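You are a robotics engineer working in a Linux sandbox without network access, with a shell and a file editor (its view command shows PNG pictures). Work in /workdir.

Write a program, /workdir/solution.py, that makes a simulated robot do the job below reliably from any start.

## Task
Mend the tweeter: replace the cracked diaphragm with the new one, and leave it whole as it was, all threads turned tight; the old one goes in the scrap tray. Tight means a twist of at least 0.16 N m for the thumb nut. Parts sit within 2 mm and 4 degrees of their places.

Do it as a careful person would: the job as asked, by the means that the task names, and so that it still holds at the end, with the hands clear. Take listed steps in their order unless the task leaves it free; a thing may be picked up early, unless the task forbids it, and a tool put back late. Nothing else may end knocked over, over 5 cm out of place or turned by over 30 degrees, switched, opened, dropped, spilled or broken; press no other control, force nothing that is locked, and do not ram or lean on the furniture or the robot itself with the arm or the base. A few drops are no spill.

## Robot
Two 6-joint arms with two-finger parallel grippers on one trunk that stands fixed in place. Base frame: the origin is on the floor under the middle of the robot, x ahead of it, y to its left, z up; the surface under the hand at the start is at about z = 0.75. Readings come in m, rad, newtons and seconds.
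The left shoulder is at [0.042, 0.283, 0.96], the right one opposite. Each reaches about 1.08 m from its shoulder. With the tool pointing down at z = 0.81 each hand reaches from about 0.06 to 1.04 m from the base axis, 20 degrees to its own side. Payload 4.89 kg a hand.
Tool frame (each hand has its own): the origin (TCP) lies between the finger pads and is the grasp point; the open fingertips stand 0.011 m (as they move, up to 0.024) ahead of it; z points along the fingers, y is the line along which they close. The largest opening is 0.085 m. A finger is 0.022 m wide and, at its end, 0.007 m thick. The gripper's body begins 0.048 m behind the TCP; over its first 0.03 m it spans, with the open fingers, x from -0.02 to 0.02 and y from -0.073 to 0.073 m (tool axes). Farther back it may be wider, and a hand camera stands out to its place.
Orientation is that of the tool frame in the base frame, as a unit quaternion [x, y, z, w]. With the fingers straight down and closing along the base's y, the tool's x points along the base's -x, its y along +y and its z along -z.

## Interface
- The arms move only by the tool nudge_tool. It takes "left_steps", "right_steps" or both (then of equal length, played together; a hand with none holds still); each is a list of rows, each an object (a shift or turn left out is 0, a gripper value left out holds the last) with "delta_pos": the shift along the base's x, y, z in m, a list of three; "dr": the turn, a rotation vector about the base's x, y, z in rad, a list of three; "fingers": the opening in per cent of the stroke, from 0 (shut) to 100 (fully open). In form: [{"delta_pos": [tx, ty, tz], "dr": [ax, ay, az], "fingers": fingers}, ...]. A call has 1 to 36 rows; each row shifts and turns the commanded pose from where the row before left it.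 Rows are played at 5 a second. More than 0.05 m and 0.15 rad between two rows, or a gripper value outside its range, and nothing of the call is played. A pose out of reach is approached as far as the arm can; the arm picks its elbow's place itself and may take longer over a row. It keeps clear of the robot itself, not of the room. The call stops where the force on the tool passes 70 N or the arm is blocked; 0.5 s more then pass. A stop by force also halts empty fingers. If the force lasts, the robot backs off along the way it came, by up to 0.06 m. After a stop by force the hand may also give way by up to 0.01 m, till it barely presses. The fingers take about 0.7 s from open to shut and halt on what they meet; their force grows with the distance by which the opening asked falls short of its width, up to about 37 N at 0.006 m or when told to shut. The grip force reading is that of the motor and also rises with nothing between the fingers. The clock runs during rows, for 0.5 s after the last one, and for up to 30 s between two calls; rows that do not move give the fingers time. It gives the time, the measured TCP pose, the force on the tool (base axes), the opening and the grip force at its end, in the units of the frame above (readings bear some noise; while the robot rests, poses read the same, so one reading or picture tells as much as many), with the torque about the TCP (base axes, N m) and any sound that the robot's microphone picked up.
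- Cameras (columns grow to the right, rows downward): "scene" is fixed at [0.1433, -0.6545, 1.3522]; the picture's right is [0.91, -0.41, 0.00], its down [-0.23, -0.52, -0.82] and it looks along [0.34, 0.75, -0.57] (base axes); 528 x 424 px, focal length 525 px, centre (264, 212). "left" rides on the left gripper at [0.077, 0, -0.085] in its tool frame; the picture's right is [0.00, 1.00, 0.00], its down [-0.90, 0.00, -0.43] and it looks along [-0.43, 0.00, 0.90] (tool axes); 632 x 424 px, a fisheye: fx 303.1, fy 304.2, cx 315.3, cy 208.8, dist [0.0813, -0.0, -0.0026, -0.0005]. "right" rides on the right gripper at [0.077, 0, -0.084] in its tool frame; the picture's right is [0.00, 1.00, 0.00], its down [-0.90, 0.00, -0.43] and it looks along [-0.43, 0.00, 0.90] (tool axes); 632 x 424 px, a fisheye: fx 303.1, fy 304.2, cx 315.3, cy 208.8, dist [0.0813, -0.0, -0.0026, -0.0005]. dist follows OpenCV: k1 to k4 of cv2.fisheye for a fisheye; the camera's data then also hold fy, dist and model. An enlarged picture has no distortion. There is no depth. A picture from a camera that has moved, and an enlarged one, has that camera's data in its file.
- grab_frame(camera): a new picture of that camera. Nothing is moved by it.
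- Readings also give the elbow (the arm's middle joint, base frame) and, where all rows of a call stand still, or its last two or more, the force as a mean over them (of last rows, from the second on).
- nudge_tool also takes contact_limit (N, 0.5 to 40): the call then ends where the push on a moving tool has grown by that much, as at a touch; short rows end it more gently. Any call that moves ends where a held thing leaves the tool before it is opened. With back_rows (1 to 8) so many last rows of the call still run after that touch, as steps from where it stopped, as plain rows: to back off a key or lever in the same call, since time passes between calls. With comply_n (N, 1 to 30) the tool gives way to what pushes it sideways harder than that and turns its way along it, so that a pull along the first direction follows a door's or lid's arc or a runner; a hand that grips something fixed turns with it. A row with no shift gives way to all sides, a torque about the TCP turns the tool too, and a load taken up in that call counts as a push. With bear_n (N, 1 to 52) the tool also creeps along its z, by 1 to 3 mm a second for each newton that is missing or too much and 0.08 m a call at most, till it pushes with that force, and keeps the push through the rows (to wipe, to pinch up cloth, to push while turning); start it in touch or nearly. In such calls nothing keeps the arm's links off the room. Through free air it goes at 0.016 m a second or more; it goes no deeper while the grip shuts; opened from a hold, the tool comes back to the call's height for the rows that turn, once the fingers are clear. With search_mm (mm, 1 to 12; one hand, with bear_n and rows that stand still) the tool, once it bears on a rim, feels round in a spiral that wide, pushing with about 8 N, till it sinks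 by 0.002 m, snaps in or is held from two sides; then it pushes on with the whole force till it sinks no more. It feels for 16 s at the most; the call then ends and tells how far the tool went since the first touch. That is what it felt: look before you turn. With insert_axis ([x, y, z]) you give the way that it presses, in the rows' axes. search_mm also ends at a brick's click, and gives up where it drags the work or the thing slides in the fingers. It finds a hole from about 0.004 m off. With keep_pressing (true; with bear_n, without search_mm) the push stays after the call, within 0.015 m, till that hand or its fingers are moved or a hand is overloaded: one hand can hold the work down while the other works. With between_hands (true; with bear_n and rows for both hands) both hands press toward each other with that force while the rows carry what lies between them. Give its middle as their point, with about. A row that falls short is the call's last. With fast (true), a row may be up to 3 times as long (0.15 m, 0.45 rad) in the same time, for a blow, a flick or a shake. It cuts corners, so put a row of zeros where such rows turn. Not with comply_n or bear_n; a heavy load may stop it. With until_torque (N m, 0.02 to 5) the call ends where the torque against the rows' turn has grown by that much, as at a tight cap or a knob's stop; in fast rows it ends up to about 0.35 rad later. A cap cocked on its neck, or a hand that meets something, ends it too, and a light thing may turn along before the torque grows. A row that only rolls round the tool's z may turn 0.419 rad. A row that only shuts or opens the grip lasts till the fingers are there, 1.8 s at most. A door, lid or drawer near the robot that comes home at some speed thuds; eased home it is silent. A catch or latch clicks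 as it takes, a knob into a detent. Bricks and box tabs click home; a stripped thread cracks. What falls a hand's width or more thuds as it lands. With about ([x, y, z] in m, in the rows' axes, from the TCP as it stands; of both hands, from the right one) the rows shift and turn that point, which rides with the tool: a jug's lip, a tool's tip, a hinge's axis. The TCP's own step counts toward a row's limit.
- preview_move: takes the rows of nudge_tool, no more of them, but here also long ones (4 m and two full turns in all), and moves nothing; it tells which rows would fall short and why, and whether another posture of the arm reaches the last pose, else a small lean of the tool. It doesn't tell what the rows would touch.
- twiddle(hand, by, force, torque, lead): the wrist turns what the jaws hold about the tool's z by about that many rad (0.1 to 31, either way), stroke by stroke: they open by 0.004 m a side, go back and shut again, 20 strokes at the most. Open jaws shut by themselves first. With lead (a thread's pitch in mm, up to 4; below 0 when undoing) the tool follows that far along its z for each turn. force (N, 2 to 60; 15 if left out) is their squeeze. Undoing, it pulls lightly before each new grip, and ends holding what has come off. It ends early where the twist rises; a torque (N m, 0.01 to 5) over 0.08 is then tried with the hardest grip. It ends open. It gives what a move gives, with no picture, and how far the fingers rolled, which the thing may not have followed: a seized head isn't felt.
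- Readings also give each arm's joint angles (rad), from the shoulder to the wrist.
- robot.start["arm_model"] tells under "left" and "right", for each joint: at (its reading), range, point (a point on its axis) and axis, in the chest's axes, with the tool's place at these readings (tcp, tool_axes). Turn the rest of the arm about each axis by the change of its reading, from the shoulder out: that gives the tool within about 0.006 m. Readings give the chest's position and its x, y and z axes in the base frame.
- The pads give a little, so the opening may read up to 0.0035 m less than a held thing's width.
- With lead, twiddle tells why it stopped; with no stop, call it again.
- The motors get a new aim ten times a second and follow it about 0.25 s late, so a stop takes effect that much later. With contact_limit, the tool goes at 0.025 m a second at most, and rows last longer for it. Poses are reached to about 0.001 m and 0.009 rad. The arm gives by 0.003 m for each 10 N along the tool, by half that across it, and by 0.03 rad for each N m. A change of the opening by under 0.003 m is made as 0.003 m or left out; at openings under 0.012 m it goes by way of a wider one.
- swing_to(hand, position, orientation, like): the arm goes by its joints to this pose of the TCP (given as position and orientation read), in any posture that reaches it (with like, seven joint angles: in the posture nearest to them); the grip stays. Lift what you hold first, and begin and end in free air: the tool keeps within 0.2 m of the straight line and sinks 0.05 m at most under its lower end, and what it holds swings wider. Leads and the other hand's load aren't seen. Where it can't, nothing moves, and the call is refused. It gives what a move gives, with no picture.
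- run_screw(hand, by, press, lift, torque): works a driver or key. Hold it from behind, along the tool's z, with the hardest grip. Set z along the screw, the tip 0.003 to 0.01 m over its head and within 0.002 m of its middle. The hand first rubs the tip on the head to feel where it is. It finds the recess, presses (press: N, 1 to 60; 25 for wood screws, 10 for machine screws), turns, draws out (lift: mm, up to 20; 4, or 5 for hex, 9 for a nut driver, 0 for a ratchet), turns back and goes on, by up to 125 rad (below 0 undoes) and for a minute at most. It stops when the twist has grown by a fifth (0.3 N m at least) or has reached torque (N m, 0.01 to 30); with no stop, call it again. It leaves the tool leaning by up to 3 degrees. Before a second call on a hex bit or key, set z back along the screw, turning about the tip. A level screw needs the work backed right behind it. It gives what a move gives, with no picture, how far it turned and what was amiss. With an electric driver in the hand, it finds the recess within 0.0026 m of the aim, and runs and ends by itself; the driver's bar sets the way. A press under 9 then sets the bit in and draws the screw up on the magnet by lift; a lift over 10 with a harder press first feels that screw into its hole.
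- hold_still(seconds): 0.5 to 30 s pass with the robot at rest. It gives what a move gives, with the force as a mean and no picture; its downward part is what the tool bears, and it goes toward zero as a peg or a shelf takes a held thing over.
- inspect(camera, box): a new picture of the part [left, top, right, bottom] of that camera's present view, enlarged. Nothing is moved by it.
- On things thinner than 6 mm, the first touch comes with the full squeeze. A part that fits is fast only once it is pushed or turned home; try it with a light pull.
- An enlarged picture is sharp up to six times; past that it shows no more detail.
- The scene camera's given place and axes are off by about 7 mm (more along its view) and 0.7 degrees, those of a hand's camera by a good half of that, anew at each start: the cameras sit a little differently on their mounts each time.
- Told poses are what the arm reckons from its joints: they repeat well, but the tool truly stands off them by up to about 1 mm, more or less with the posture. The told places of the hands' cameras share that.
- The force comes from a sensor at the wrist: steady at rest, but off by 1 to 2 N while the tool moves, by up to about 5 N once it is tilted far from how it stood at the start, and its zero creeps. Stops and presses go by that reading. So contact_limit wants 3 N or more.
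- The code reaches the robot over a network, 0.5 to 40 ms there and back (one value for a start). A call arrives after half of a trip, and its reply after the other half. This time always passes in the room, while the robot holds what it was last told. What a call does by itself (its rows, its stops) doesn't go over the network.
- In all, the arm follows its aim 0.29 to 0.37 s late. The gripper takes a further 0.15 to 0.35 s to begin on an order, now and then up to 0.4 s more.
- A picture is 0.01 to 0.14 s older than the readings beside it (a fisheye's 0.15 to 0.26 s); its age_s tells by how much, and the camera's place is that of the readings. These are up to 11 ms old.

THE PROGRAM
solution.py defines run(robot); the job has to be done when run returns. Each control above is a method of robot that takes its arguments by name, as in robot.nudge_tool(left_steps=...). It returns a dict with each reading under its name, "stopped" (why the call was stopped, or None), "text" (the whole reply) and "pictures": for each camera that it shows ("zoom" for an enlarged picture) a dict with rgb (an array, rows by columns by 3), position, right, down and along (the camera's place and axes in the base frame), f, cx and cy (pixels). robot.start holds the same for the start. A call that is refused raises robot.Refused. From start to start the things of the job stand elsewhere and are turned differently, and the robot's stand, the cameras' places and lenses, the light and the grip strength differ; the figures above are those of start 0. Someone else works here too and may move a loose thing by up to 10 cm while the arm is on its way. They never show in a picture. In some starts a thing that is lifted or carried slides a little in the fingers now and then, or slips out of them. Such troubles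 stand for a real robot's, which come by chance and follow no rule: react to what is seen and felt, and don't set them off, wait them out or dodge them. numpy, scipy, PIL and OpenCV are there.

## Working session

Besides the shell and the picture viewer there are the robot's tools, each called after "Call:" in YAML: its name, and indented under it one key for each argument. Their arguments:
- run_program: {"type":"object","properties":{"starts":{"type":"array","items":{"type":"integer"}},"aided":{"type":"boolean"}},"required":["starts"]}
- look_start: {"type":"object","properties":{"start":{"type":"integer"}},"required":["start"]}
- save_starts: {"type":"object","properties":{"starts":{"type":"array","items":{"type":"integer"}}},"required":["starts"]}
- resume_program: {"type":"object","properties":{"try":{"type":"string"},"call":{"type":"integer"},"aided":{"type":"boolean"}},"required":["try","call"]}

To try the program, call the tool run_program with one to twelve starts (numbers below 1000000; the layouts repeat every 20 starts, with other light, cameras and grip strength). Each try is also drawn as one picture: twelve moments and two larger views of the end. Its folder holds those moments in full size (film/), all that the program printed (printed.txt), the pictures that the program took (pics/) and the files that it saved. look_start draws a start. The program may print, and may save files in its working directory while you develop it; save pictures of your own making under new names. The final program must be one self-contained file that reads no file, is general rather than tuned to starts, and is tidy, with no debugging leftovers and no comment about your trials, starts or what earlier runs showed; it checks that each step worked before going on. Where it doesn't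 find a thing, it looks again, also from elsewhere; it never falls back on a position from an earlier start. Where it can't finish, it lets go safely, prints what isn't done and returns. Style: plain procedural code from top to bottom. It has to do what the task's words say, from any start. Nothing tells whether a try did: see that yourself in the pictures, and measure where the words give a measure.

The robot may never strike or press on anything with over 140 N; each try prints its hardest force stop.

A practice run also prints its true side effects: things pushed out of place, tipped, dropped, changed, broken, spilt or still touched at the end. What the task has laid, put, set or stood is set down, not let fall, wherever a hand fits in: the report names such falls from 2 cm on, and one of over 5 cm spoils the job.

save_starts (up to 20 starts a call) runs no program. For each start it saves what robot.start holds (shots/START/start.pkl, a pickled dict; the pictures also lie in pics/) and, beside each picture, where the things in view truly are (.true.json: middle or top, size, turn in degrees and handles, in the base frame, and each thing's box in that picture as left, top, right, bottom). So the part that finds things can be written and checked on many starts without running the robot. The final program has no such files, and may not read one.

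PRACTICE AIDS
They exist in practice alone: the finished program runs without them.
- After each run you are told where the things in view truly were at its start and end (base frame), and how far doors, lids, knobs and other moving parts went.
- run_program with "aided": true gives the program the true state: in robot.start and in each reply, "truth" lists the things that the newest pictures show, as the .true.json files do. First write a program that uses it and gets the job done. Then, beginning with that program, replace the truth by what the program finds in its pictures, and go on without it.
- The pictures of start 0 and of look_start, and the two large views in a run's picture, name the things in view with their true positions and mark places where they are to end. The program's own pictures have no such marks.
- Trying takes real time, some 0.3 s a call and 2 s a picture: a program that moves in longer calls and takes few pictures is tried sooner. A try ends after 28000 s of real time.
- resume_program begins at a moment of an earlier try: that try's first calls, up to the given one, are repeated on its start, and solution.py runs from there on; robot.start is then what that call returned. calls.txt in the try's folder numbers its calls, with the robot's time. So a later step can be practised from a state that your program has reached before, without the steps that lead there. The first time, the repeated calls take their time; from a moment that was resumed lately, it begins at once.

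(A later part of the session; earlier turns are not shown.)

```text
scrap the cracked diaphragm: it slipped out of the fingers
scrap the cracked diaphragm: the fingers met something on the way down
FORCED ring carry [0.035 0.101 0.133]
fit the ring: it slipped out of the fingers
fit the ring: the ring was not found
fit the ring: the ring was not found
fit the ring: the ring was not found
fit the ring: the ring was not found
fit the ring: the ring was not found
Stopped: could not fit the ring. Not done: fit the ring; fit the pad; fit the cover; screw on nut 1; screw on nut 2; screw on nut 3; make sure that nut 1 is tight; make sure that nut 2 is tight; make sure that nut 3 is tight; make sure that the cracked diaphragm is in the tray
t 814.6 floor 0.7597 mount [-0.0004  0.0011  0.0044  0.0017  0.0036  0.0007]

start 79: the program ran to its end; ended at 699 s after 474 calls; force stops 0; side effects: none; picture: runs/026_start79/film.png
truly, at the start (base frame, m): new diaphragm middle [0.387, -0.048, 0.768], turned -90.0 degrees; tweeter cover middle [0.342, 0.08, 0.822], turned -90.0 degrees; thumb nut middle [0.379, 0.08, 0.846], turned -90.0 degrees; thumb nut middle [0.324, 0.112, 0.846], turned -90.0 degrees; thumb nut middle [0.324, 0.048, 0.846], turned -90.0 degrees; scrap tray top [0.327, -0.165, 0.764], turned -90.0 degrees; heavy stapler lever middle [0.787, 0.285, 0.954], turned to -0.0 degrees (shut 0.0, open 32.0); adding machine plus key middle [0.706, -0.207, 0.787], slid to -0.0 (shut 0.0, open 0.003); adding machine total key middle [0.679, -0.179, 0.781], slid to -0.0 (shut 0.0, open 0.003); adding machine three key middle [0.706, -0.179, 0.787], slid to -0.0 (shut 0.0, open 0.003); adding machine minus key middle [0.733, -0.207, 0.793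], slid to -0.0 (shut 0.0, open 0.003); adding machine six key middle [0.733, -0.179, 0.793], slid to -0.0 (shut 0.0, open 0.003); adding machine zero key middle [0.679, -0.151, 0.781], slid to -0.0 (shut 0.0, open 0.003); adding machine two key middle [0.706, -0.151, 0.787], slid to -0.0 (shut 0.0, open 0.003); adding machine clear key middle [0.761, -0.207, 0.799], slid to -0.0 (shut 0.0, open 0.003); tweeter leaflet middle [0.552, -0.046, 0.881], turned -93.0 degrees
truly, at the end (base frame, m): new diaphragm middle [0.387, -0.048, 0.768], turned -90.0 degrees; tweeter cover middle [0.343, 0.079, 0.822], turned -90.0 degrees; thumb nut middle [0.32, -0.039, 0.77], turned -158.0 degrees; thumb nut middle [0.276, -0.01, 0.77], turned -158.0 degrees; thumb nut middle [0.266, -0.073, 0.77], turned -158.0 degrees; scrap tray top [0.327, -0.165, 0.764], turned -90.0 degrees; tweeter magnet middle [0.342, 0.08, 0.804], turned -90.0 degrees; repair work board middle [0.342, 0.08, 0.758], turned -90.0 degrees; tweeter leaflet middle [0.552, -0.046, 0.881], turned -93.0 degrees; paper roll middle [0.525, 0.255, 0.778], turned 180.0 degrees; scrap tray middle [0.327, -0.165, 0.772], turned -90.0 degrees; staple strip middle [0.53, 0.34, 0.755], turned -90.0 degrees; letter middle [0.568, -0.4, 0.752], turned -178.0 degrees; letter middle [0.568, -0.4, 0.751], turned 180.0 degrees; wad of receipts middle [0.38, -0.72, 0.754], turned -76.0 degrees; pencil middle [0.59, 0.425, 0.753], turned -90.0 degrees
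truly, parts that move: heavy stapler lever turns from 0 (shut) to 32 (open) degrees: -0 at the start, -0 to -0 on the way, -0 at the end; adding machine plus key slides from 0 (shut) to 3 (open) mm: -0 at the start, -0 to -0 on the way, -0 at the end; adding machine total key slides from 0 (shut) to 3 (open) mm: -0 at the start, -0 to -0 on the way, -0 at the end; adding machine three key slides from 0 (shut) to 3 (open) mm: -0 at the start, -0 to -0 on the way, -0 at the end; adding machine minus key slides from 0 (shut) to 3 (open) mm: -0 at the start, -0 to -0 on the way, -0 at the end; adding machine six key slides from 0 (shut) to 3 (open) mm: -0 at the start, -0 to -0 on the way, -0 at the end; adding machine zero key slides from 0 (shut) to 3 (open) mm: -0 at the start, -0 to -0 on the way, -0 at the end; adding machine two key slides from 0 (shut) to 3 (open) mm: -0 at the start, -0 to -0 on the way, -0 at the end
FORCED cover fetch [-0.    -0.001  0.167]
take off the cover: it slipped out of the fingers
take off the cover: the cover was not found
take off the cover: the cover was not found
take off the cover: the cover was not found
take off the cover: the cover was not found
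take off the cover: the cover was not found
Stopped: could not take off the cover. Not done: take off the cover; take off the pad; take off the ring; scrap the cracked diaphragm; fit the new diaphragm; fit the ring; fit the pad; fit the cover; screw on nut 1; screw on nut 2; screw on nut 3; make sure that nut 1 is tight; make sure that nut 2 is tight; make sure that nut 3 is tight; make sure that the cracked diaphragm is in the tray
t 699.2 floor 0.7597 mount [-0.0013  0.0031 -0.0004  0.0059 -0.0037  0.0055]

start 80: the program ran to its end; ended at 933 s after 697 calls; force stops 0; side effects: none; picture: runs/026_start80/film.png
truly, at the start (base frame, m): new diaphragm middle [0.487, -0.098, 0.768], turned -90.0 degrees; tweeter cover middle [0.442, 0.03, 0.822], turned -90.0 degrees; thumb nut middle [0.479, 0.03, 0.846], turned -90.0 degrees; thumb nut middle [0.424, 0.062, 0.846], turned -90.0 degrees; thumb nut middle [0.423, -0.002, 0.846], turned -90.0 degrees; scrap tray top [0.427, -0.215, 0.764], turned -90.0 degrees; heavy stapler lever middle [0.887, 0.235, 0.954], turned to -0.0 degrees (shut 0.0, open 32.0); paper roll middle [0.625, 0.205, 0.778], turned 180.0 degrees; staple strip middle [0.63, 0.29, 0.755], turned -90.0 degrees; letter middle [0.668, -0.45, 0.752], turned -178.0 degrees; adding machine total key middle [0.779, -0.229, 0.781], slid to -0.0 (shut 0.0, open 0.003); letter middle [0.668, -0.45, 0.751], turned 180.0 degrees; adding machine plus key middle [0.806, -0.257, 0.787], slid to -0.0 (shut 0.0, open 0.003); adding machine three key middle [0.806, -0.229, 0.787], slid to -0.0 (shut 0.0, open 0.003); adding machine zero key middle [0.779, -0.201, 0.781], slid to -0.0 (shut 0.0, open 0.003); adding machine minus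 key middle [0.833, -0.257, 0.793], slid to -0.0 (shut 0.0, open 0.003)
truly, at the end (base frame, m): spacer ring middle [0.442, 0.029, 0.815], turned -89.0 degrees; tweeter cover middle [0.447, 0.026, 0.838], turned -88.0 degrees; thumb nut middle [0.426, -0.087, 0.77], turned -113.0 degrees; thumb nut middle [0.378, -0.116, 0.77], turned -112.0 degrees; thumb nut middle [0.375, -0.062, 0.77], turned -125.0 degrees; cracked diaphragm middle [0.423, -0.215, 0.772], turned -89.0 degrees; scrap tray top [0.427, -0.215, 0.764], turned -90.0 degrees; tweeter magnet middle [0.442, 0.029, 0.804], turned -90.0 degrees; repair work board middle [0.442, 0.03, 0.758], turned -90.0 degrees; tweeter leaflet middle [0.65, -0.06, 0.881], turned -90.0 degrees; paper roll middle [0.625, 0.205, 0.778], turned 180.0 degrees; scrap tray middle [0.427, -0.215, 0.772], turned -90.0 degrees; staple strip middle [0.63, 0.29, 0.755], turned -90.0 degrees; pencil middle [0.69, 0.375, 0.753], turned -90.0 degrees; letter middle [0.668, -0.45, 0.752], turned -178.0 degrees; letter middle [0.668, -0.45, 0.751], turned 180.0 degrees
truly, parts that move: heavy stapler lever turns from 0 (shut) to 32 (open) degrees: -0 at the start, -0 to -0 on the way, -0 at the end; adding machine total key slides from 0 (shut) to 3 (open) mm: -0 at the start, -0 to -0 on the way, -0 at the end; adding machine plus key slides from 0 (shut) to 3 (open) mm: -0 at the start, -0 to -0 on the way, -0 at the end; adding machine three key slides from 0 (shut) to 3 (open) mm: -0 at the start, -0 to -0 on the way, -0 at the end; adding machine zero key slides from 0 (shut) to 3 (open) mm: -0 at the start, -0 to -0 on the way, -0 at the end; adding machine minus key slides from 0 (shut) to 3 (open) mm: -0 at the start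, -0 to -0 on the way, -0 at the end; adding machine two key slides from 0 (shut) to 3 (open) mm: -0 at the start, -0 to -0 on the way, -0 at the end; hole punch lever turns from 0 (shut) to 34 (open) degrees: -0 at the start, -0 to -0 on the way, -0 at the end
FORCED cracked diaphragm fetch [ 0.001 -0.001  0.116]
scrap the cracked diaphragm: it slipped out of the fingers
FORCED new diaphragm carry [ 0.045 -0.128  0.11 ]
fit the new diaphragm: it slipped out of the fingers
FORCED ring carry [-0.056  0.187  0.11 ]
fit the ring: it slipped out of the fingers
fit the cover: it slipped out of the fingers
FORCED cover insert [ 0.001 -0.003  0.122]
fit the cover: it does not go into its place
FORCED cover withdraw [ 0.001 -0.002  0.161]
fit the cover: it slipped out of the fingers
fit the cover: the cover was not found
fit the cover: the cover was not found
fit the cover: the cover was not found
Stopped: could not fit the cover. Not done: fit the cover; screw on nut 1; screw on nut 2; screw on nut 3; make sure that nut 1 is tight; make sure that nut 2 is tight; make sure that nut 3 is tight; make sure that the cracked diaphragm is in the tray
t 932.5 floor 0.7594 mount [-0.0021 -0.0031 -0.0019  0.0003  0.0059 -0.0022]

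start 81: the program ran to its end; ended at 736 s after 526 calls; force stops 0; side effects: hd cracked was dropped, not set down; picture: runs/026_start81/film.png
truly, at the start (base frame, m): new diaphragm middle [0.387, -0.048, 0.768], turned -90.0 degrees; tweeter cover middle [0.342, 0.08, 0.822], turned -90.0 degrees; thumb nut middle [0.379, 0.08, 0.846], turned -90.0 degrees; thumb nut middle [0.324, 0.112, 0.846], turned -90.0 degrees; thumb nut middle [0.324, 0.048, 0.846], turned -90.0 degrees; scrap tray top [0.327, -0.165, 0.764], turned -90.0 degrees; heavy stapler lever middle [0.787, 0.285, 0.954], turned to -0.0 degrees (shut 0.0, open 32.0); tweeter leaflet middle [0.553, -0.001, 0.881], turned -88.0 degrees; adding machine total key middle [0.679, -0.179, 0.781], slid to -0.0 (shut 0.0, open 0.003); adding machine zero key middle [0.679, -0.151, 0.781], slid to -0.0 (shut 0.0, open 0.003); adding machine three key middle [0.706, -0.179, 0.787], slid to -0.0 (shut 0.0, open 0.003); adding machine plus key middle [0.706, -0.207, 0.787], slid to -0.0 (shut 0.0, open 0.003); adding machine two key middle [0.706, -0.151, 0.787], slid to -0.0 (shut 0.0, open 0.003); adding machine six key middle [0.733, -0.179, 0.793], slid to -0.0 (shut 0.0, open 0.003); adding machine one key middle [0.706, -0.123, 0.787], slid to -0.0 (shut 0.0, open 0.003); adding machine minus key middle [0.733, -0.207, 0.793], slid to -0.0 (shut 0.0, open 0.003)
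truly, at the end (base frame, m): tweeter cover middle [0.344, 0.08, 0.822], turned -90.0 degrees; thumb nut middle [0.322, -0.034, 0.77], turned -124.0 degrees; thumb nut middle [0.278, -0.065, 0.77], turned -100.0 degrees; thumb nut middle [0.274, -0.011, 0.77], turned -101.0 degrees; cracked diaphragm middle [0.32, -0.152, 0.772], turned -90.0 degrees; scrap tray top [0.327, -0.165, 0.764], turned -90.0 degrees; scrap tray middle [0.327, -0.165, 0.772], turned -90.0 degrees; tweeter leaflet middle [0.553, -0.001, 0.881], turned -88.0 degrees; letter middle [0.568, -0.4, 0.752], turned -178.0 degrees; letter middle [0.568, -0.4, 0.751], turned 180.0 degrees; tweeter magnet middle [0.342, 0.08, 0.804], turned -90.0 degrees; repair work board middle [0.342, 0.08, 0.758], turned -90.0 degrees; wad of receipts middle [0.38, -0.72, 0.754], turned -76.0 degrees
truly, parts that move: heavy stapler lever turns from 0 (shut) to 32 (open) degrees: -0 at the start, -0 to -0 on the way, -0 at the end; adding machine total key slides from 0 (shut) to 3 (open) mm: -0 at the start, -0 to -0 on the way, -0 at the end; adding machine zero key slides from 0 (shut) to 3 (open) mm: -0 at the start, -0 to -0 on the way, -0 at the end; adding machine three key slides from 0 (shut) to 3 (open) mm: -0 at the start, -0 to -0 on the way, -0 at the end; adding machine plus key slides from 0 (shut) to 3 (open) mm: -0 at the start, -0 to -0 on the way, -0 at the end; adding machine two key slides from 0 (shut) to 3 (open) mm: -0 at the start, -0 to -0 on the way, -0 at the end; adding machine six key slides from 0 (shut) to 3 (open) mm: -0 at the start, -0 to -0 on the way, -0 at the end; adding machine one key slides from 0 (shut) to 3 (open) mm: -0 at the start, -0 to -0 on the way, -0 at the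 end
FORCED pad set_down [0.066 0.254 0.037]
take off the pad: it slipped out of the fingers
FORCED cracked diaphragm set_down [-0.022 -0.245  0.077]
scrap the cracked diaphragm: it slipped out of the fingers
FORCED new diaphragm carry [ 0.045 -0.129  0.13 ]
fit the new diaphragm: it slipped out of the fingers
FORCED cover carry [-0.003  0.15   0.172]
fit the cover: it slipped out of the fingers
FORCED cover carry [-0.002  0.151  0.171]
fit the cover: it slipped out of the fingers
The tweeter is mended.
t 736.3 floor 0.7597 mount [-0.     -0.     -0.0023  0.0009  0.0006  0.003 ]

start 82: the program ran to its end; ended at 715 s after 549 calls; force stops 0; side effects: hd cracked was dropped, not set down; picture: runs/026_start82/film.png
truly, at the start (base frame, m): new diaphragm middle [0.437, -0.048, 0.768], turned -90.0 degrees; tweeter cover middle [0.392, 0.08, 0.822], turned -90.0 degrees; thumb nut middle [0.429, 0.08, 0.846], turned -90.0 degrees; thumb nut middle [0.374, 0.112, 0.846], turned -90.0 degrees; thumb nut middle [0.374, 0.048, 0.846], turned -90.0 degrees; scrap tray top [0.377, -0.165, 0.764], turned -90.0 degrees; paper roll middle [0.575, 0.255, 0.778], turned 180.0 degrees; adding machine total key middle [0.729, -0.179, 0.781], slid to -0.0 (shut 0.0, open 0.003); adding machine plus key middle [0.756, -0.207, 0.787], slid to -0.0 (shut 0.0, open 0.003); tweeter leaflet middle [0.612, -0.02, 0.881], turned -90.0 degrees; adding machine three key middle [0.756, -0.179, 0.787], slid to -0.0 (shut 0.0, open 0.003); tweeter magnet middle [0.392, 0.08, 0.804], turned -90.0 degrees; adding machine minus key middle [0.783, -0.207, 0.793], slid to -0.0 (shut 0.0, open 0.003); staple strip middle [0.58, 0.34, 0.755], turned -90.0 degrees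; heavy stapler lever middle [0.837, 0.285, 0.954], turned to -0.0 degrees (shut 0.0, open 32.0); adding machine six key middle [0.783, -0.179, 0.793], slid to -0.0 (shut 0.0, open 0.003)
truly, at the end (base frame, m): new diaphragm middle [0.437, -0.048, 0.768], turned -90.0 degrees; spacer ring middle [0.39, -0.069, 0.777], turned -75.0 degrees; damping pad middle [0.453, 0.184, 0.766], turned -88.0 degrees; tweeter cover middle [0.35, 0.224, 0.784], turned -90.0 degrees; thumb nut middle [0.372, -0.037, 0.771], turned -158.0 degrees; thumb nut middle [0.328, -0.068, 0.77], turned -158.0 degrees; thumb nut middle [0.326, -0.01, 0.77], turned -158.0 degrees; cracked diaphragm middle [0.385, -0.084, 0.768], turned -89.0 degrees; scrap tray top [0.364, -0.158, 0.769], turned -104.0 degrees; tweeter magnet middle [0.392, 0.08, 0.804], turned -90.0 degrees; repair work board middle [0.392, 0.08, 0.758], turned -90.0 degrees; tweeter leaflet middle [0.612, -0.02, 0.881], turned -90.0 degrees; paper roll middle [0.575, 0.255, 0.778], turned 180.0 degrees; scrap tray middle [0.364, -0.158, 0.777], turned -104.0 degrees; staple strip middle [0.58, 0.34, 0.755], turned -90.0 degrees; letter middle [0.618, -0.4, 0.752], turned -178.0 degrees
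truly, parts that move: adding machine total key slides from 0 (shut) to 3 (open) mm: -0 at the start, -0 to -0 on the way, -0 at the end; adding machine plus key slides from 0 (shut) to 3 (open) mm: -0 at the start, -0 to -0 on the way, -0 at the end; adding machine three key slides from 0 (shut) to 3 (open) mm: -0 at the start, -0 to -0 on the way, -0 at the end; adding machine minus key slides from 0 (shut) to 3 (open) mm: -0 at the start, -0 to -0 on the way, -0 at the end; heavy stapler lever turns from 0 (shut) to 32 (open) degrees: -0 at the start, -0 to -0 on the way, -0 at the end; adding machine six key slides from 0 (shut) to 3 (open) mm: -0 at the start, -0 to -0 on the way, -0 at the end; adding machine clear key slides from 0 (shut) to 3 (open) mm: -0 at the start, -0 to -0 on the way, -0 at the end; adding machine nine key slides from 0 (shut) to 3 (open) mm: -0 at the start, -0 to -0 on the way, -0 at the end
FORCED pad fetch [ 0.001 -0.001  0.126]
take off the pad: it slipped out of the fingers
FORCED pad fetch [ 0.001 -0.001  0.122]
take off the pad: it slipped out of the fingers
FORCED ring fetch [-0.    -0.001  0.107]
take off the ring: it slipped out of the fingers
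FORCED cracked diaphragm carry [-0.014 -0.239  0.131]
scrap the cracked diaphragm: it slipped out of the fingers
scrap the cracked diaphragm: the cracked diaphragm was not found
FORCED cracked diaphragm carry [-0.008 -0.165  0.131]
scrap the cracked diaphragm: it slipped out of the fingers
scrap the cracked diaphragm: the cracked diaphragm was not found
scrap the cracked diaphragm: the cracked diaphragm was not found
scrap the cracked diaphragm: the cracked diaphragm was not found
Stopped: could not scrap the cracked diaphragm. Not done: scrap the cracked diaphragm; fit the new diaphragm; fit the ring; fit the pad; fit the cover; screw on nut 1; screw on nut 2; screw on nut 3; make sure that nut 1 is tight; make sure that nut 2 is tight; make sure that nut 3 is tight; make sure that the cracked diaphragm is in the tray
t 714.6 floor 0.7598 mount [-0.0001  0.0015  0.0087  0.0083  0.0072 -0.001 ]

start 83: the program ran to its end; ended at 725 s after 536 calls; force stops 0; side effects: none; picture: runs/026_start83/film.png
truly, at the start (base frame, m): new diaphragm middle [0.487, 0.052, 0.768], turned -90.0 degrees; tweeter cover middle [0.442, 0.18, 0.822], turned -90.0 degrees; thumb nut middle [0.479, 0.18, 0.846], turned -90.0 degrees; thumb nut middle [0.424, 0.212, 0.846], turned -90.0 degrees; thumb nut middle [0.424, 0.148, 0.846], turned -90.0 degrees; scrap tray top [0.427, -0.065, 0.764], turned -90.0 degrees; heavy stapler lever middle [0.887, 0.385, 0.954], turned to -0.0 degrees (shut 0.0, open 32.0); paper roll middle [0.625, 0.355, 0.778], turned 180.0 degrees; staple strip middle [0.63, 0.44, 0.755], turned -90.0 degrees; pencil middle [0.69, 0.525, 0.753], turned -90.0 degrees; pencil middle [0.69, 0.549, 0.753], turned -90.0 degrees;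 pencil middle [0.69, 0.573, 0.753], turned -90.0 degrees; pencil middle [0.69, 0.597, 0.753], turned -90.0 degrees; label cassette middle [0.67, 0.67, 0.774], turned -90.0 degrees; scrap tray middle [0.427, -0.065, 0.772], turned -90.0 degrees; label printer print key middle [0.863, 0.645, 0.836], slid to -0.0 (shut 0.0, open 0.003)
truly, at the end (base frame, m): new diaphragm middle [0.443, 0.18, 0.806], turned -89.0 degrees; spacer ring middle [0.433, 0.174, 0.815], turned -36.0 degrees; damping pad middle [0.373, 0.41, 0.766], turned -90.0 degrees; tweeter cover middle [0.441, 0.33, 0.784], turned -90.0 degrees; thumb nut middle [0.422, 0.064, 0.77], turned -158.0 degrees; thumb nut middle [0.378, 0.033, 0.77], turned -158.0 degrees; thumb nut middle [0.374, 0.088, 0.77], turned -158.0 degrees; cracked diaphragm middle [0.423, -0.065, 0.772], turned -174.0 degrees; scrap tray top [0.427, -0.065, 0.764], turned -90.0 degrees; tweeter magnet middle [0.442, 0.18, 0.804], turned -90.0 degrees; repair work board middle [0.442, 0.18, 0.758], turned -90.0 degrees; tweeter leaflet middle [0.66, 0.097, 0.881], turned -88.0 degrees; scrap tray middle [0.427, -0.065, 0.772], turned -90.0 degrees; paper roll middle [0.625, 0.355, 0.778], turned 180.0 degrees; staple strip middle [0.63, 0.44, 0.755], turned -90.0 degrees; wad of receipts middle [0.48, -0.62, 0.754], turned -76.0 degrees
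truly, parts that move: heavy stapler lever turns from 0 (shut) to 32 (open) degrees: -0 at the start, -0 to -0 on the way, -0 at the end; label printer print key slides from 0 (shut) to 3 (open) mm: -0 at the start, -0 to -0 on the way, -0 at the end; adding machine total key slides from 0 (shut) to 3 (open) mm: -0 at the start, -0 to -0 on the way, -0 at the end; adding machine three key slides from 0 (shut) to 3 (open) mm: -0 at the start, -0 to -0 on the way, -0 at the end; adding machine plus key slides from 0 (shut) to 3 (open) mm: -0 at the start, -0 to -0 on the way, -0 at the end; adding machine six key slides from 0 (shut) to 3 (open) mm: -0 at the start, -0 to -0 on the way, -0 at the end; adding machine minus key slides from 0 (shut) to 3 (open) mm: -0 at the start, -0 to -0 on the way, -0 at the end
FORCED ring carry [0.052 0.227 0.133]
take off the ring: it slipped out of the fingers
FORCED cracked diaphragm fetch [ 0.001 -0.001  0.112]
scrap the cracked diaphragm: it slipped out of the fingers
FORCED cracked diaphragm carry [-0.014 -0.241  0.132]
scrap the cracked diaphragm: it slipped out of the fingers
scrap the cracked diaphragm: the fingers met something on the way down
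fit the ring: the fingers met something on the way down
FORCED ring carry [-0.    -0.     0.133]
fit the ring: it slipped out of the fingers
fit the ring: the fingers met something on the way down
fit the ring: the fingers met something on the way down
fit the ring: the fingers met something on the way down
fit the ring: the fingers met something on the way down
Stopped: could not fit the ring. Not done: fit the ring; fit the pad; fit the cover; screw on nut 1; screw on nut 2; screw on nut 3; make sure that nut 1 is tight; make sure that nut 2 is tight; make sure that nut 3 is tight; make sure that the cracked diaphragm is in the tray
t 725.1 floor 0.7594 mount [ 0.0022 -0.0009  0.0032  0.0025 -0.0027 -0.0032]

start 85: the program ran to its end; ended at 849 s after 618 calls; force stops 0; side effects: none; picture: runs/026_start85/film.png
truly, at the start (base frame, m): new diaphragm middle [0.437, 0.002, 0.768], turned -90.0 degrees; tweeter cover middle [0.392, 0.13, 0.822], turned -90.0 degrees; thumb nut middle [0.429, 0.13, 0.846], turned -90.0 degrees; thumb nut middle [0.374, 0.162, 0.846], turned -90.0 degrees; thumb nut middle [0.374, 0.098, 0.846], turned -90.0 degrees; scrap tray top [0.377, -0.115, 0.764], turned -90.0 degrees; heavy stapler lever middle [0.837, 0.335, 0.954], turned to -0.0 degrees (shut 0.0, open 32.0); tweeter leaflet middle [0.596, 0.043, 0.881], turned -90.0 degrees; pencil middle [0.64, 0.475, 0.753], turned -90.0 degrees; pencil middle [0.64, 0.499, 0.753], turned -90.0 degrees; pencil middle [0.64, 0.523, 0.753], turned -90.0 degrees; label printer print key middle [0.813, 0.595, 0.836], slid to -0.0 (shut 0.0, open 0.003); pencil middle [0.64, 0.547, 0.753], turned -90.0 degrees; staple strip middle [0.58, 0.39, 0.755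], turned -90.0 degrees; label cassette middle [0.62, 0.62, 0.774], turned -90.0 degrees; paper roll middle [0.575, 0.305, 0.778], turned 180.0 degrees
truly, at the end (base frame, m): tweeter cover middle [0.393, 0.131, 0.822], turned -90.0 degrees; thumb nut middle [0.372, 0.014, 0.77], turned -146.0 degrees; thumb nut middle [0.328, -0.016, 0.77], turned -158.0 degrees; thumb nut middle [0.324, 0.038, 0.77], turned -158.0 degrees; cracked diaphragm middle [0.369, -0.116, 0.772], turned -87.0 degrees; scrap tray top [0.377, -0.115, 0.764], turned -90.0 degrees; scrap tray middle [0.377, -0.115, 0.772], turned -90.0 degrees; tweeter leaflet middle [0.596, 0.043, 0.881], turned -90.0 degrees; wad of receipts middle [0.43, -0.67, 0.754], turned -76.0 degrees; tweeter magnet middle [0.392, 0.13, 0.804], turned -90.0 degrees; letter middle [0.618, -0.35, 0.752], turned -178.0 degrees; letter middle [0.618, -0.35, 0.751], turned 180.0 degrees; repair work board middle [0.392, 0.13, 0.758], turned -90.0 degrees; tax form middle [0.335, -0.72, 0.756], its own corners [[0.171, -0.66, 0.735], [0.236, -0.866, 0.751], [0.501, -0.78, 0.758], [0.434, -0.574, 0.758]], 100% lying open
truly, parts that move: heavy stapler lever turns from 0 (shut) to 32 (open) degrees: -0 at the start, -0 to -0 on the way, -0 at the end; label printer print key slides from 0 (shut) to 3 (open) mm: -0 at the start, -0 to -0 on the way, -0 at the end; adding machine zero key slides from 0 (shut) to 3 (open) mm: -0 at the start, -0 to -0 on the way, -0 at the end; adding machine total key slides from 0 (shut) to 3 (open) mm: -0 at the start, -0 to -0 on the way, -0 at the end; adding machine two key slides from 0 (shut) to 3 (open) mm: -0 at the start, -0 to -0 on the way, -0 at the end; adding machine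 one key slides from 0 (shut) to 3 (open) mm: -0 at the start, -0 to -0 on the way, -0 at the end; adding machine three key slides from 0 (shut) to 3 (open) mm: -0 at the start, -0 to -0 on the way, -0 at the end; adding machine plus key slides from 0 (shut) to 3 (open) mm: -0 at the start, -0 to -0 on the way, -0 at the end
FORCED ring fetch [0.    0.    0.118]
take off the ring: it slipped out of the fingers
FORCED ring carry [0.066 0.262 0.133]
take off the ring: it slipped out of the fingers
FORCED cracked diaphragm fetch [0.    0.001 0.079]
scrap the cracked diaphragm: it slipped out of the fingers
FORCED cracked diaphragm fetch [0.001 0.002 0.13 ]
scrap the cracked diaphragm: it slipped out of the fingers
FORCED new diaphragm carry [ 0.045 -0.128  0.131]
fit the new diaphragm: it slipped out of the fingers
FORCED new diaphragm insert [-0.    -0.     0.112]
fit the new diaphragm: it slipped out of the fingers
FORCED pad carry [-0.047  0.254  0.136]
fit the pad: it slipped out of the fingers
FORCED pad carry [-0.048  0.255  0.115]
fit the pad: it slipped out of the fingers
The tweeter is mended.
t 848.9 floor 0.7595 mount [ 0.0016  0.0013 -0.0063  0.0066  0.0066  0.0018]

start 86: the program ran to its end; ended at 824 s after 635 calls; force stops 0; side effects: none; picture: runs/026_start86/film.png
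truly, at the start (base frame, m): new diaphragm middle [0.387, 0.052, 0.768], turned -90.0 degrees; tweeter cover middle [0.342, 0.18, 0.822], turned -90.0 degrees; thumb nut middle [0.379, 0.18, 0.846], turned -90.0 degrees; thumb nut middle [0.324, 0.212, 0.846], turned -90.0 degrees; thumb nut middle [0.324, 0.148, 0.846], turned -90.0 degrees; scrap tray top [0.327, -0.065, 0.764], turned -90.0 degrees; heavy stapler lever middle [0.787, 0.385, 0.954], turned to -0.0 degrees (shut 0.0, open 32.0); tweeter leaflet middle [0.551, 0.088, 0.881], turned -90.0 degrees; pencil middle [0.59, 0.525, 0.753], turned -90.0 degrees; pencil middle [0.59, 0.549, 0.753], turned -90.0 degrees; pencil middle [0.59, 0.573, 0.753], turned -90.0 degrees; staple strip middle [0.53, 0.44, 0.755], turned -90.0 degrees; pencil middle [0.59, 0.597, 0.753], turned -90.0 degrees; label printer print key middle [0.763, 0.645, 0.836], slid to -0.0 (shut 0.0, open 0.003); paper roll middle [0.525, 0.355, 0.778], turned 180.0 degrees; adding machine two key middle [0.706, -0.051, 0.787], slid to -0.0 (shut 0.0, open 0.003)
truly, at the end (base frame, m): new diaphragm middle [0.344, 0.179, 0.806], turned -90.0 degrees; spacer ring middle [0.397, 0.07, 0.767], turned -75.0 degrees; damping pad middle [0.412, 0.432, 0.766], turned -89.0 degrees; tweeter cover middle [0.34, 0.331, 0.784], turned -90.0 degrees; thumb nut middle [0.323, 0.065, 0.77], turned -112.0 degrees; thumb nut middle [0.279, 0.036, 0.77], turned -135.0 degrees; thumb nut middle [0.275, 0.089, 0.77], turned -158.0 degrees; cracked diaphragm middle [0.32, -0.066, 0.772], turned -89.0 degrees; scrap tray top [0.327, -0.065, 0.764], turned -90.0 degrees; tweeter leaflet middle [0.551, 0.088, 0.881], turned -90.0 degrees; tweeter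 magnet middle [0.344, 0.179, 0.804], turned -90.0 degrees; repair work board middle [0.342, 0.18, 0.758], turned -90.0 degrees; scrap tray middle [0.327, -0.065, 0.772], turned -90.0 degrees; adding machine zero key middle [0.679, -0.051, 0.781], slid to -0.0 (shut 0.0, open 0.003); paper roll middle [0.525, 0.355, 0.778], turned 180.0 degrees; adding machine total key middle [0.679, -0.079, 0.781], slid to -0.0 (shut 0.0, open 0.003)
truly, parts that move: heavy stapler lever turns from 0 (shut) to 32 (open) degrees: -0 at the start, -0 to -0 on the way, -0 at the end; label printer print key slides from 0 (shut) to 3 (open) mm: -0 at the start, -0 to -0 on the way, -0 at the end; adding machine two key slides from 0 (shut) to 3 (open) mm: -0 at the start, -0 to -0 on the way, -0 at the end; adding machine one key slides from 0 (shut) to 3 (open) mm: -0 at the start, -0 to -0 on the way, -0 at the end; adding machine five key slides from 0 (shut) to 3 (open) mm: -0 at the start, -0 to -0 on the way, -0 at the end; adding machine six key slides from 0 (shut) to 3 (open) mm: -0 at the start, -0 to -0 on the way, -0 at the end; adding machine four key slides from 0 (shut) to 3 (open) mm: -0 at the start, -0 to -0 on the way, -0 at the end; adding machine minus key slides from 0 (shut) to 3 (open) mm: -0 at the start, -0 to -0 on the way, -0 at the end
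FORCED ring carry [0.001 0.115 0.132]
take off the ring: it slipped out of the fingers
FORCED new diaphragm insert [0.    0.001 0.072]
fit the new diaphragm: it slipped out of the fingers
fit the ring: it did not land where it should
FORCED ring free_spot [-0.001  0.     0.219]
fit the ring: it slipped out of the fingers
fit the ring: it is not seen sitting in its place
fit the ring: it is not seen sitting in its place
fit the ring: it is not seen sitting in its place
fit the ring: it met something on the way down
Stopped: could not fit the ring. Not done: fit the ring; fit the pad; fit the cover; screw on nut 1; screw on nut 2; screw on nut 3; make sure that nut 1 is tight; make sure that nut 2 is tight; make sure that nut 3 is tight; make sure that the cracked diaphragm is in the tray
t 823.8 floor 0.76 mount [-0.0019 -0.0018  0.0001 -0.0067  0.0015 -0.001 ]
```

```bash
cd /workdir; for n in 77 82 79; do echo "=== $n"; grep "TROUBLE\|^==\|^   see\|^FORCED\|^SEARCH" runs/026_start$n/log.txt | awk '/FORCED ring|FORCED cover/{f=1} f' | cut -c1-250 | head -22; done
```

```text
=== 77
FORCED ring take_off/fetch row 3 of 12 tcp [-0.0008  0.0011  0.1019]
TROUBLE in take_off/fetch it slipped out of the fingers
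   see ring pic 32 0.14s  | q=0.54 [0.4592 0.0815 0.7594] [0. 0. 0.] col=[9.34 0.91] err=[ 17.2   0.5 -48.6] yaw=0.0 tilt=0
   see ring pic 33 0.48s  | q=0.52 [0.4576 0.0917 0.7626] [-4.5 -9.7  0. ] col=[3.53 0.92] err=[ 15.6  10.7 -45.4] yaw=0.0 tilt=0
SEARCH ring [ 0.015  0.011  0.003 -0.079 -0.17   0.   ] [(array([-0.   ,  0.001,  0.056]), 0)] pic 34
== take_off ['ring'] t 458.4
== scrap ['cracked diaphragm'] t 458.4
   see cracked diaphragm pic 35 0.11s  NONE truth [([0.442, 0.08, 0.806], 0)]
   see cracked diaphragm pic 36 0.10s  NONE truth [([0.442, 0.08, 0.806], 0)]
   see cracked diaphragm pic 37 0.10s  | q=0.47 [0.4419 0.0796 0.7974] [ 0.   0.  -0.1] col=[ 4.89  0.77 26.33  0.81] err=[-0.1 -0.4 -0.6] yaw=0.0 tilt=0
FORCED cracked diaphragm scrap/set_down/carry row 4 of 7 tcp [-0.015  -0.2413  0.349 ]
TROUBLE in scrap/set_down/carry it slipped out of the fingers
   see cracked diaphragm pic 40 0.17s  NONE truth [([0.419, -0.084, 0.768], 0)]
   see cracked diaphragm pic 41 0.02s  NONE truth [([0.419, -0.084, 0.768], 0)]
   see cracked diaphragm pic 41 0.01s  NONE truth [([0.419, -0.084, 0.768], 0)]
   see cracked diaphragm pic 41 0.01s  NONE truth [([0.419, -0.084, 0.768], 0)]
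   see cracked diaphragm pic 41 0.02s  NONE truth [([0.419, -0.084, 0.768], 0)]
   see cracked diaphragm pic 41 0.01s  NONE truth [([0.419, -0.084, 0.768], 0)]
   see cracked diaphragm pic 41 0.02s  NONE truth [([0.419, -0.084, 0.768], 0)]
   see cracked diaphragm pic 43 0.18s  NONE truth [([0.419, -0.084, 0.768], 0)]
   see cracked diaphragm pic 44 0.02s  NONE truth [([0.419, -0.084, 0.768], 0)]
   see cracked diaphragm pic 44 0.02s  NONE truth [([0.419, -0.084, 0.768], 0)]
=== 82
FORCED ring take_off/fetch row 4 of 12 tcp [-0.0003 -0.0013  0.107 ]
TROUBLE in take_off/fetch it slipped out of the fingers
   see ring pic 39 0.21s  | q=0.45 [0.4106 0.0775 0.7598] [0. 0. 0.] col=[7.49 0.76] err=[ 18.6  -1.5 -48.2] yaw=0.0 tilt=0
   see ring pic 40 0.41s  | q=0.53 [0.4065 0.0885 0.7629] [-5.5 -7.5  0. ] col=[1.43 0.82] err=[ 14.5   9.5 -45.1] yaw=0.0 tilt=0
SEARCH ring [ 0.014  0.008  0.003 -0.096 -0.131  0.   ] [(array([-0.   , -0.001,  0.055]), 0)] pic 41
== take_off ['ring'] t 503.7
== scrap ['cracked diaphragm'] t 503.7
   see cracked diaphragm pic 42 0.11s  | q=0.44 [0.3911 0.0783 0.7978] [0.  0.  0.2] col=[ 2.81  0.7  26.76  0.73] err=[-0.9 -0.7 -0.2] yaw=0.0 tilt=0
FORCED cracked diaphragm scrap/carry row 3 of 6 tcp [-0.0136 -0.2394  0.1311]
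TROUBLE in scrap/carry it slipped out of the fingers
   see cracked diaphragm pic 43 0.22s  NONE truth [([0.385, -0.085, 0.768], 0)]
   see cracked diaphragm pic 44 0.02s  NONE truth [([0.385, -0.085, 0.768], 0)]
   see cracked diaphragm pic 44 0.02s  NONE truth [([0.385, -0.085, 0.768], 0)]
   see cracked diaphragm pic 44 0.01s  NONE truth [([0.385, -0.085, 0.768], 0)]
   see cracked diaphragm pic 44 0.02s  NONE truth [([0.385, -0.085, 0.768], 0)]
   see cracked diaphragm pic 44 0.01s  NONE truth [([0.385, -0.085, 0.768], 0)]
   see cracked diaphragm pic 44 0.01s  NONE truth [([0.385, -0.085, 0.768], 0)]
   see cracked diaphragm pic 46 0.21s  NONE truth [([0.385, -0.085, 0.768], 0)]
   see cracked diaphragm pic 47 0.02s  NONE truth [([0.385, -0.085, 0.768], 0)]
   see cracked diaphragm pic 47 0.02s  NONE truth [([0.385, -0.085, 0.768], 0)]
   see cracked diaphragm pic 47 0.01s  NONE truth [([0.385, -0.085, 0.768], 0)]
   see cracked diaphragm pic 47 0.02s  NONE truth [([0.385, -0.085, 0.768], 0)]
=== 79
FORCED cover take_off/fetch row 11 of 15 tcp [-0.0004 -0.0005  0.1669]
TROUBLE in take_off/fetch it slipped out of the fingers
   see cover pic 23 0.72s  | q=0.49 [0.3382 0.0793 0.7597] [ 0.   0.  23.9] col=[24.03  0.18] err=[ -4.8   0.3 -38.3] yaw=0.0 tilt=0
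   see cover pic 24 0.64s  | q=0.45 [0.3359 0.0794 0.7581] [ 2.4  2.4 42.1] col=[27.43  0.21] err=[ -7.1   0.4 -39.9] yaw=0.0 tilt=0
   see cover pic 26 0.63s  | q=0.73 [0.3425 0.0789 0.7984] [-0.1  0.   0.2] col=[27.65  0.19] err=[-0.5 -0.1  0.4] yaw=0.0 tilt=0
   see cover pic 26 0.54s  | q=0.43 [0.3386 0.0759 0.8052] [ -3.9  -5.7 -13.2] col=[26.36  0.21] err=[-4.4 -3.1  7.2] yaw=0.0 tilt=0
   see cover pic 26 0.36s  NONE truth [([0.343, 0.079, 0.822], 0)]
   see cover pic 26 0.42s  NONE truth [([0.343, 0.079, 0.822], 0)]
   see cover pic 26 0.48s  NONE truth [([0.343, 0.079, 0.822], 0)]
   see cover pic 26 0.60s  NONE truth [([0.343, 0.079, 0.822], 0)]
   see cover pic 28 0.69s  | q=0.47 [0.3383 0.0845 0.7597] [  0.    0.  -26.8] col=[15.28  0.17] err=[ -4.7   5.5 -38.3] yaw=0.0 tilt=0
   see cover pic 29 0.73s  | q=0.48 [0.3353 0.0838 0.7575] [ 3.5  2.6 33.8] col=[18.43  0.18] err=[ -7.7   4.8 -40.5] yaw=0.0 tilt=0
   see cover pic 31 0.68s  | q=0.70 [0.3431 0.0788 0.7977] [-0.5 -0.6  0.7] col=[22.26  0.19] err=[ 0.1 -0.2 -0.3] yaw=0.0 tilt=0
   see cover pic 31 0.53s  | q=0.44 [0.3382 0.0753 0.8057] [ -4.3  -5.7 -12.6] col=[26.87  0.17] err=[-4.8 -3.7  7.7] yaw=0.0 tilt=0
   see cover pic 31 0.52s  NONE truth [([0.343, 0.079, 0.822], 0)]
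   see cover pic 31 0.49s  NONE truth [([0.343, 0.079, 0.822], 0)]
   see cover pic 31 0.46s  NONE truth [([0.343, 0.079, 0.822], 0)]
   see cover pic 31 0.63s  NONE truth [([0.343, 0.079, 0.822], 0)]
   see cover pic 33 0.84s  | q=0.52 [0.3378 0.0748 0.7597] [ 0.   0.  24.7] col=[28.55  0.21] err=[ -5.2  -4.2 -38.3] yaw=0.0 tilt=0 | q=0.44 [0.5107 0.107  0.7597] [0.  0.  3.3] col=[30.76  0.26] err=[167.7  28.  -38.3] yaw=0.0 tilt=0
   see cover pic 34 0.53s  | q=0.44 [0.3364 0.0783 0.7614] [ 0.9  5.5 45.2] col=[11.84  0.19] err=[ -6.6  -0.7 -36.6] yaw=0.0 tilt=0
   see cover pic 36 0.84s  | q=0.66 [0.343  0.079  0.7977] [-0.4 -0.7  0.7] col=[18.31  0.21] err=[ 0.  -0.  -0.3] yaw=0.0 tilt=0
   see cover pic 36 0.55s  | q=0.42 [0.3392 0.0762 0.8043] [ -1.4  -5.7 -12.5] col=[22.14  0.18] err=[-3.8 -2.8  6.3] yaw=0.0 tilt=0
```

```bash
cd /workdir; for n in 76 78 83 86 80; do echo "=== $n"; grep "TROUBLE\|^FORCED\|^SEARCH" runs/026_start$n/log.txt | cut -c1-200 | sed 's/array//g'; done
```

```text
=== 76
SEARCH new diaphragm [ 0.046 -0.128  0.     0.     0.     0.   ] [(([ 0.045, -0.128,  0.008]), 0)] pic 11
FORCED cover take_off/set_down row 8 of 9 tcp [0.0438 0.1437 0.0718]
TROUBLE in take_off/set_down it slipped out of the fingers
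SEARCH cover [ 0.043  0.144  0.     0.     0.    -0.001] [(([0.042, 0.143, 0.024]), 0)] pic 26
FORCED pad take_off/set_down/carry row 4 of 6 tcp [-0.0337  0.2101  0.1355]
TROUBLE in take_off/set_down/carry it slipped out of the fingers
SEARCH pad [-0.104  0.203  0.     0.     0.     0.   ] [(([-0.104,  0.203,  0.006]), 0)] pic 31
FORCED cracked diaphragm scrap/set_down row 0 of 2 tcp [-0.0216 -0.2444  0.076 ]
TROUBLE in scrap/set_down it slipped out of the fingers
SEARCH cracked diaphragm [-0.022 -0.245  0.002  0.004  0.006  0.   ] [(([-0.022, -0.245,  0.012]), 0)] pic 39
FORCED new diaphragm put_on/insert/carry row 1 of 4 tcp [-0.     -0.0004  0.132 ]
TROUBLE in put_on/insert/carry it slipped out of the fingers
SEARCH new diaphragm [ 0.025 -0.073  0.003  0.127  0.001  0.   ] [(([ 0.025, -0.074,  0.012]), 8)] pic 46
FORCED new diaphragm put_on/insert/carry row 1 of 2 tcp [ 0.0005 -0.0004  0.1303]
TROUBLE in put_on/insert/carry it slipped out of the fingers
SEARCH new diaphragm [ 0.     0.002  0.041 -0.114  0.009  0.003] [(([0.001, 0.003, 0.049]), 7)] pic 51
TROUBLE in put_on/insert it met something on the way down
SEARCH new diaphragm [ 0.052 -0.112  0.     0.     0.     0.   ] [(([ 0.052, -0.111,  0.008]), 0)] pic 57
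FORCED ring put_on/insert/carry row 2 of 6 tcp [-0.0048  0.0368  0.1331]
TROUBLE in put_on/insert/carry it slipped out of the fingers
SEARCH ring [-0.008  0.096 -0.002 -0.015 -0.019  0.   ] [(([-0.012,  0.096,  0.022]), 45)] pic 71
TROUBLE in put_on/fetch/reach_for the fingers met something on the way down
SEARCH ring [-0.006  0.102  0.006  0.22  -0.194  0.   ] [(([-0.012,  0.096,  0.022]), 45)] pic 81
TROUBLE in put_on/insert it met something on the way down
FORCED ring withdraw/feel_down row 2 of 3 tcp [-0.0344  0.2188  0.1322]
TROUBLE in withdraw/feel_down it slipped out of the fingers
SEARCH ring [-0.018  0.21   0.     0.     0.     0.   ] [(([-0.018,  0.21 ,  0.007]), 0)] pic 88
FORCED cover put_on/insert/carry row 2 of 4 tcp [0.0003 0.0003 0.1721]
TROUBLE in put_on/insert/carry it slipped out of the fingers
SEARCH cover [-0.061  0.151  0.     0.     0.    -0.688] [(([-0.064,  0.15 ,  0.024]), 180)] pic 108
TROUBLE in put_on/fetch/squeeze the fingers did not close on it
SEARCH cover [-0.06   0.152  0.     0.     0.     1.315] [(([-0.064,  0.15 ,  0.024]), 180)] pic 113
TROUBLE in put_on/fetch/squeeze the fingers did not close on it
SEARCH cover [-0.061  0.152  0.     0.     0.    -1.621] [(([-0.064,  0.15 ,  0.024]), 180)] pic 118
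TROUBLE in put_on/fetch/squeeze the fingers did not close on it
SEARCH cover [-0.06   0.152  0.     0.     0.    -0.863] [(([-0.064,  0.15 ,  0.024]), 180)] pic 123
TROUBLE in put_on/fetch/squeeze the fingers did not close on it
SEARCH cover [-0.061  0.152  0.     0.     0.     1.238] [(([-0.064,  0.15 ,  0.024]), 180)] pic 128
TROUBLE in put_on/fetch/squeeze the fingers did not close on it
=== 78
SEARCH new diaphragm [ 0.045 -0.128  0.     0.     0.     0.   ] [(([ 0.044, -0.128,  0.008]), 0)] pic 11
FORCED pad take_off/fetch row 6 of 10 tcp [-0.0006 -0.0002  0.1309]
TROUBLE in take_off/fetch it slipped out of the fingers
SEARCH pad [ 0.    -0.001  0.059  0.007  0.023  0.005] [(([ 0.   , -0.001,  0.064]), 0)] pic 28
FORCED ring take_off/set_down/carry row 2 of 5 tcp [0.0585 0.1803 0.1313]
TROUBLE in take_off/set_down/carry it slipped out of the fingers
SEARCH ring [ 0.035  0.096  0.01   0.167 -0.324  0.   ] [(([0.032, 0.095, 0.015]), 20)] pic 42
FORCED cracked diaphragm scrap/fetch row 14 of 15 tcp [ 0.0001 -0.0008  0.1307]
TROUBLE in scrap/fetch it slipped out of the fingers
SEARCH cracked diaphragm [ 0.01  -0.004  0.021 -0.317 -0.316  0.   ] [(([-0.001,  0.   ,  0.046]), 0)] pic 46
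TROUBLE in scrap/fetch/reach_for the fingers met something on the way down
SEARCH cracked diaphragm [ 0.    -0.     0.039 -0.006 -0.008  0.005] [(([-0.001,  0.   ,  0.046]), 0)] pic 52
FORCED ring put_on/insert/carry row 2 of 4 tcp [0.0352 0.1007 0.1327]
TROUBLE in put_on/insert/carry it slipped out of the fingers
TROUBLE in search the ring was not found
SEARCH ring [0.035 0.101 0.    0.    0.    0.   ] [(([0.04 , 0.146, 0.025]), 90)] pic 78
TROUBLE in search the ring was not found
SEARCH ring [0.035 0.101 0.    0.    0.    0.   ] [(([0.04 , 0.146, 0.025]), 90)] pic 90
TROUBLE in search the ring was not found
SEARCH ring [0.035 0.101 0.    0.    0.    0.   ] [(([0.04 , 0.146, 0.025]), 90)] pic 102
TROUBLE in search the ring was not found
SEARCH ring [0.035 0.101 0.    0.    0.    0.   ] [(([0.04 , 0.146, 0.025]), 90)] pic 114
TROUBLE in search the ring was not found
SEARCH ring [0.035 0.101 0.    0.    0.    0.   ] [(([0.04 , 0.146, 0.025]), 90)] pic 128
=== 83
SEARCH new diaphragm [ 0.045 -0.128  0.     0.     0.     0.   ] [(([ 0.045, -0.128,  0.009]), 0)] pic 11
FORCED ring take_off/set_down/carry row 3 of 7 tcp [0.052  0.2268 0.1327]
TROUBLE in take_off/set_down/carry it slipped out of the fingers
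SEARCH ring [ 0.133  0.181 -0.006  0.177 -0.269  0.   ] [(([ 0.132,  0.179, -0.002]), 180)] pic 34
FORCED cracked diaphragm scrap/fetch row 8 of 15 tcp [ 0.0007 -0.0006  0.1125]
TROUBLE in scrap/fetch it slipped out of the fingers
SEARCH cracked diaphragm [ 0.    -0.001  0.039 -0.013 -0.018  0.004] [(([-0.   , -0.001,  0.047]), 0)] pic 40
FORCED cracked diaphragm scrap/carry row 4 of 7 tcp [-0.0144 -0.2413  0.1322]
TROUBLE in scrap/carry it slipped out of the fingers
SEARCH cracked diaphragm [-0.008 -0.162  0.     0.     0.     0.   ] [(([-0.009, -0.162,  0.009]), 0)] pic 44
TROUBLE in scrap/fetch/reach_for the fingers met something on the way down
SEARCH cracked diaphragm [-0.008 -0.162  0.     0.     0.     0.   ] [(([-0.009, -0.162,  0.009]), 0)] pic 48
TROUBLE in put_on/fetch/reach_for the fingers met something on the way down
SEARCH ring [ 0.132  0.181 -0.006  0.176 -0.27   0.   ] [(([ 0.131,  0.179, -0.002]), 180)] pic 65
FORCED ring put_on/insert/carry row 5 of 6 tcp [-0.0004 -0.      0.1332]
TROUBLE in put_on/insert/carry it slipped out of the fingers
SEARCH ring [-0.009 -0.005  0.049  0.096 -0.042  0.008] [(([-0.01 , -0.006,  0.057]), 163)] pic 72
TROUBLE in put_on/fetch/reach_for the fingers met something on the way down
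SEARCH ring [-0.009 -0.005  0.049  0.09  -0.043  0.008] [(([-0.01 , -0.006,  0.057]), 163)] pic 76
TROUBLE in put_on/fetch/reach_for the fingers met something on the way down
SEARCH ring [-0.008 -0.003  0.052  0.228 -0.114  0.008] [(([-0.01 , -0.006,  0.057]), 163)] pic 85
TROUBLE in put_on/fetch/reach_for the fingers met something on the way down
SEARCH ring [-0.009 -0.005  0.049  0.091 -0.048  0.008] [(([-0.01 , -0.006,  0.056]), 162)] pic 89
TROUBLE in put_on/fetch/reach_for the fingers met something on the way down
=== 86
SEARCH new diaphragm [ 0.045 -0.128  0.     0.     0.     0.   ] [(([ 0.045, -0.128,  0.008]), 0)] pic 11
FORCED ring take_off/set_down/carry row 0 of 7 tcp [0.0008 0.1153 0.1317]
TROUBLE in take_off/set_down/carry it slipped out of the fingers
SEARCH ring [0.031 0.079 0.    0.    0.    0.   ] [(([0.032, 0.078, 0.007]), 180)] pic 32
FORCED new diaphragm put_on/insert row 12 of 15 tcp [0.0002 0.0006 0.0716]
TROUBLE in put_on/insert it slipped out of the fingers
SEARCH new diaphragm [-0.    -0.     0.038  0.018 -0.041 -0.007] [(([-0.   , -0.001,  0.046]), 0)] pic 43
TROUBLE in put_on/insert it did not land where it should
FORCED ring withdraw/free_spot row 2 of 3 tcp [-0.0015  0.0005  0.2193]
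TROUBLE in withdraw/free_spot it slipped out of the fingers
SEARCH ring [ 0.    -0.001  0.049 -0.007  0.129 -0.006] [(([ 0.002, -0.001,  0.055]), 180)] pic 58
TROUBLE in put_on/check_seated it is not seen sitting in its place
SEARCH ring [-0.003  0.     0.048 -0.005  0.117 -0.006] [(([-0.002,  0.   ,  0.055]), 180)] pic 66
TROUBLE in put_on/check_seated it is not seen sitting in its place
SEARCH ring [-0.003  0.001  0.049  0.16  -0.153 -0.006] [(([-0.003,  0.   ,  0.055]), 180)] pic 74
TROUBLE in put_on/check_seated it is not seen sitting in its place
SEARCH ring [ 0.005 -0.     0.051 -0.025  0.215 -0.006] [(([0.007, 0.   , 0.057]), 173)] pic 85
TROUBLE in put_on/insert it met something on the way down
=== 80
SEARCH new diaphragm [ 0.046 -0.128  0.     0.     0.     0.   ] [(([ 0.045, -0.127,  0.009]), 0)] pic 11
FORCED cracked diaphragm scrap/fetch row 8 of 14 tcp [ 0.0006 -0.0011  0.1158]
TROUBLE in scrap/fetch it slipped out of the fingers
SEARCH cracked diaphragm [ 0.    -0.001  0.038  0.006 -0.024 -0.003] [(([ 0.   , -0.   ,  0.047]), 0)] pic 33
FORCED new diaphragm put_on/insert/carry row 1 of 5 tcp [ 0.0451 -0.1275  0.1097]
TROUBLE in put_on/insert/carry it slipped out of the fingers
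SEARCH new diaphragm [ 0.046 -0.128  0.     0.     0.     0.   ] [(([ 0.045, -0.128,  0.009]), 0)] pic 43
FORCED ring put_on/insert/carry row 1 of 5 tcp [-0.0558  0.1873  0.1103]
TROUBLE in put_on/insert/carry it slipped out of the fingers
SEARCH ring [-0.056  0.187  0.     0.     0.     0.   ] [(([-0.056,  0.187,  0.008]), 0)] pic 54
TROUBLE in put_on/insert/carry it slipped out of the fingers
SEARCH cover [ 0.041  0.144  0.     0.     0.    -0.004] [(([0.041, 0.144, 0.025]), 0)] pic 71
FORCED cover put_on/insert row 6 of 31 tcp [ 0.0011 -0.0025  0.1223]
TROUBLE in put_on/insert it does not go into its place
FORCED cover withdraw row 4 of 7 tcp [ 0.0011 -0.0023  0.1606]
TROUBLE in withdraw it slipped out of the fingers
TROUBLE in search the cover was not found
SEARCH cover [ 0.001 -0.002  0.     0.     0.     0.   ] [(([ 0.005, -0.003,  0.079]), 0)] pic 96
TROUBLE in search the cover was not found
SEARCH cover [ 0.001 -0.002  0.     0.     0.     0.   ] [(([ 0.005, -0.003,  0.079]), 0)] pic 112
TROUBLE in search the cover was not found
SEARCH cover [ 0.001 -0.002  0.     0.     0.     0.   ] [(([ 0.005, -0.003,  0.079]), 0)] pic 126
```

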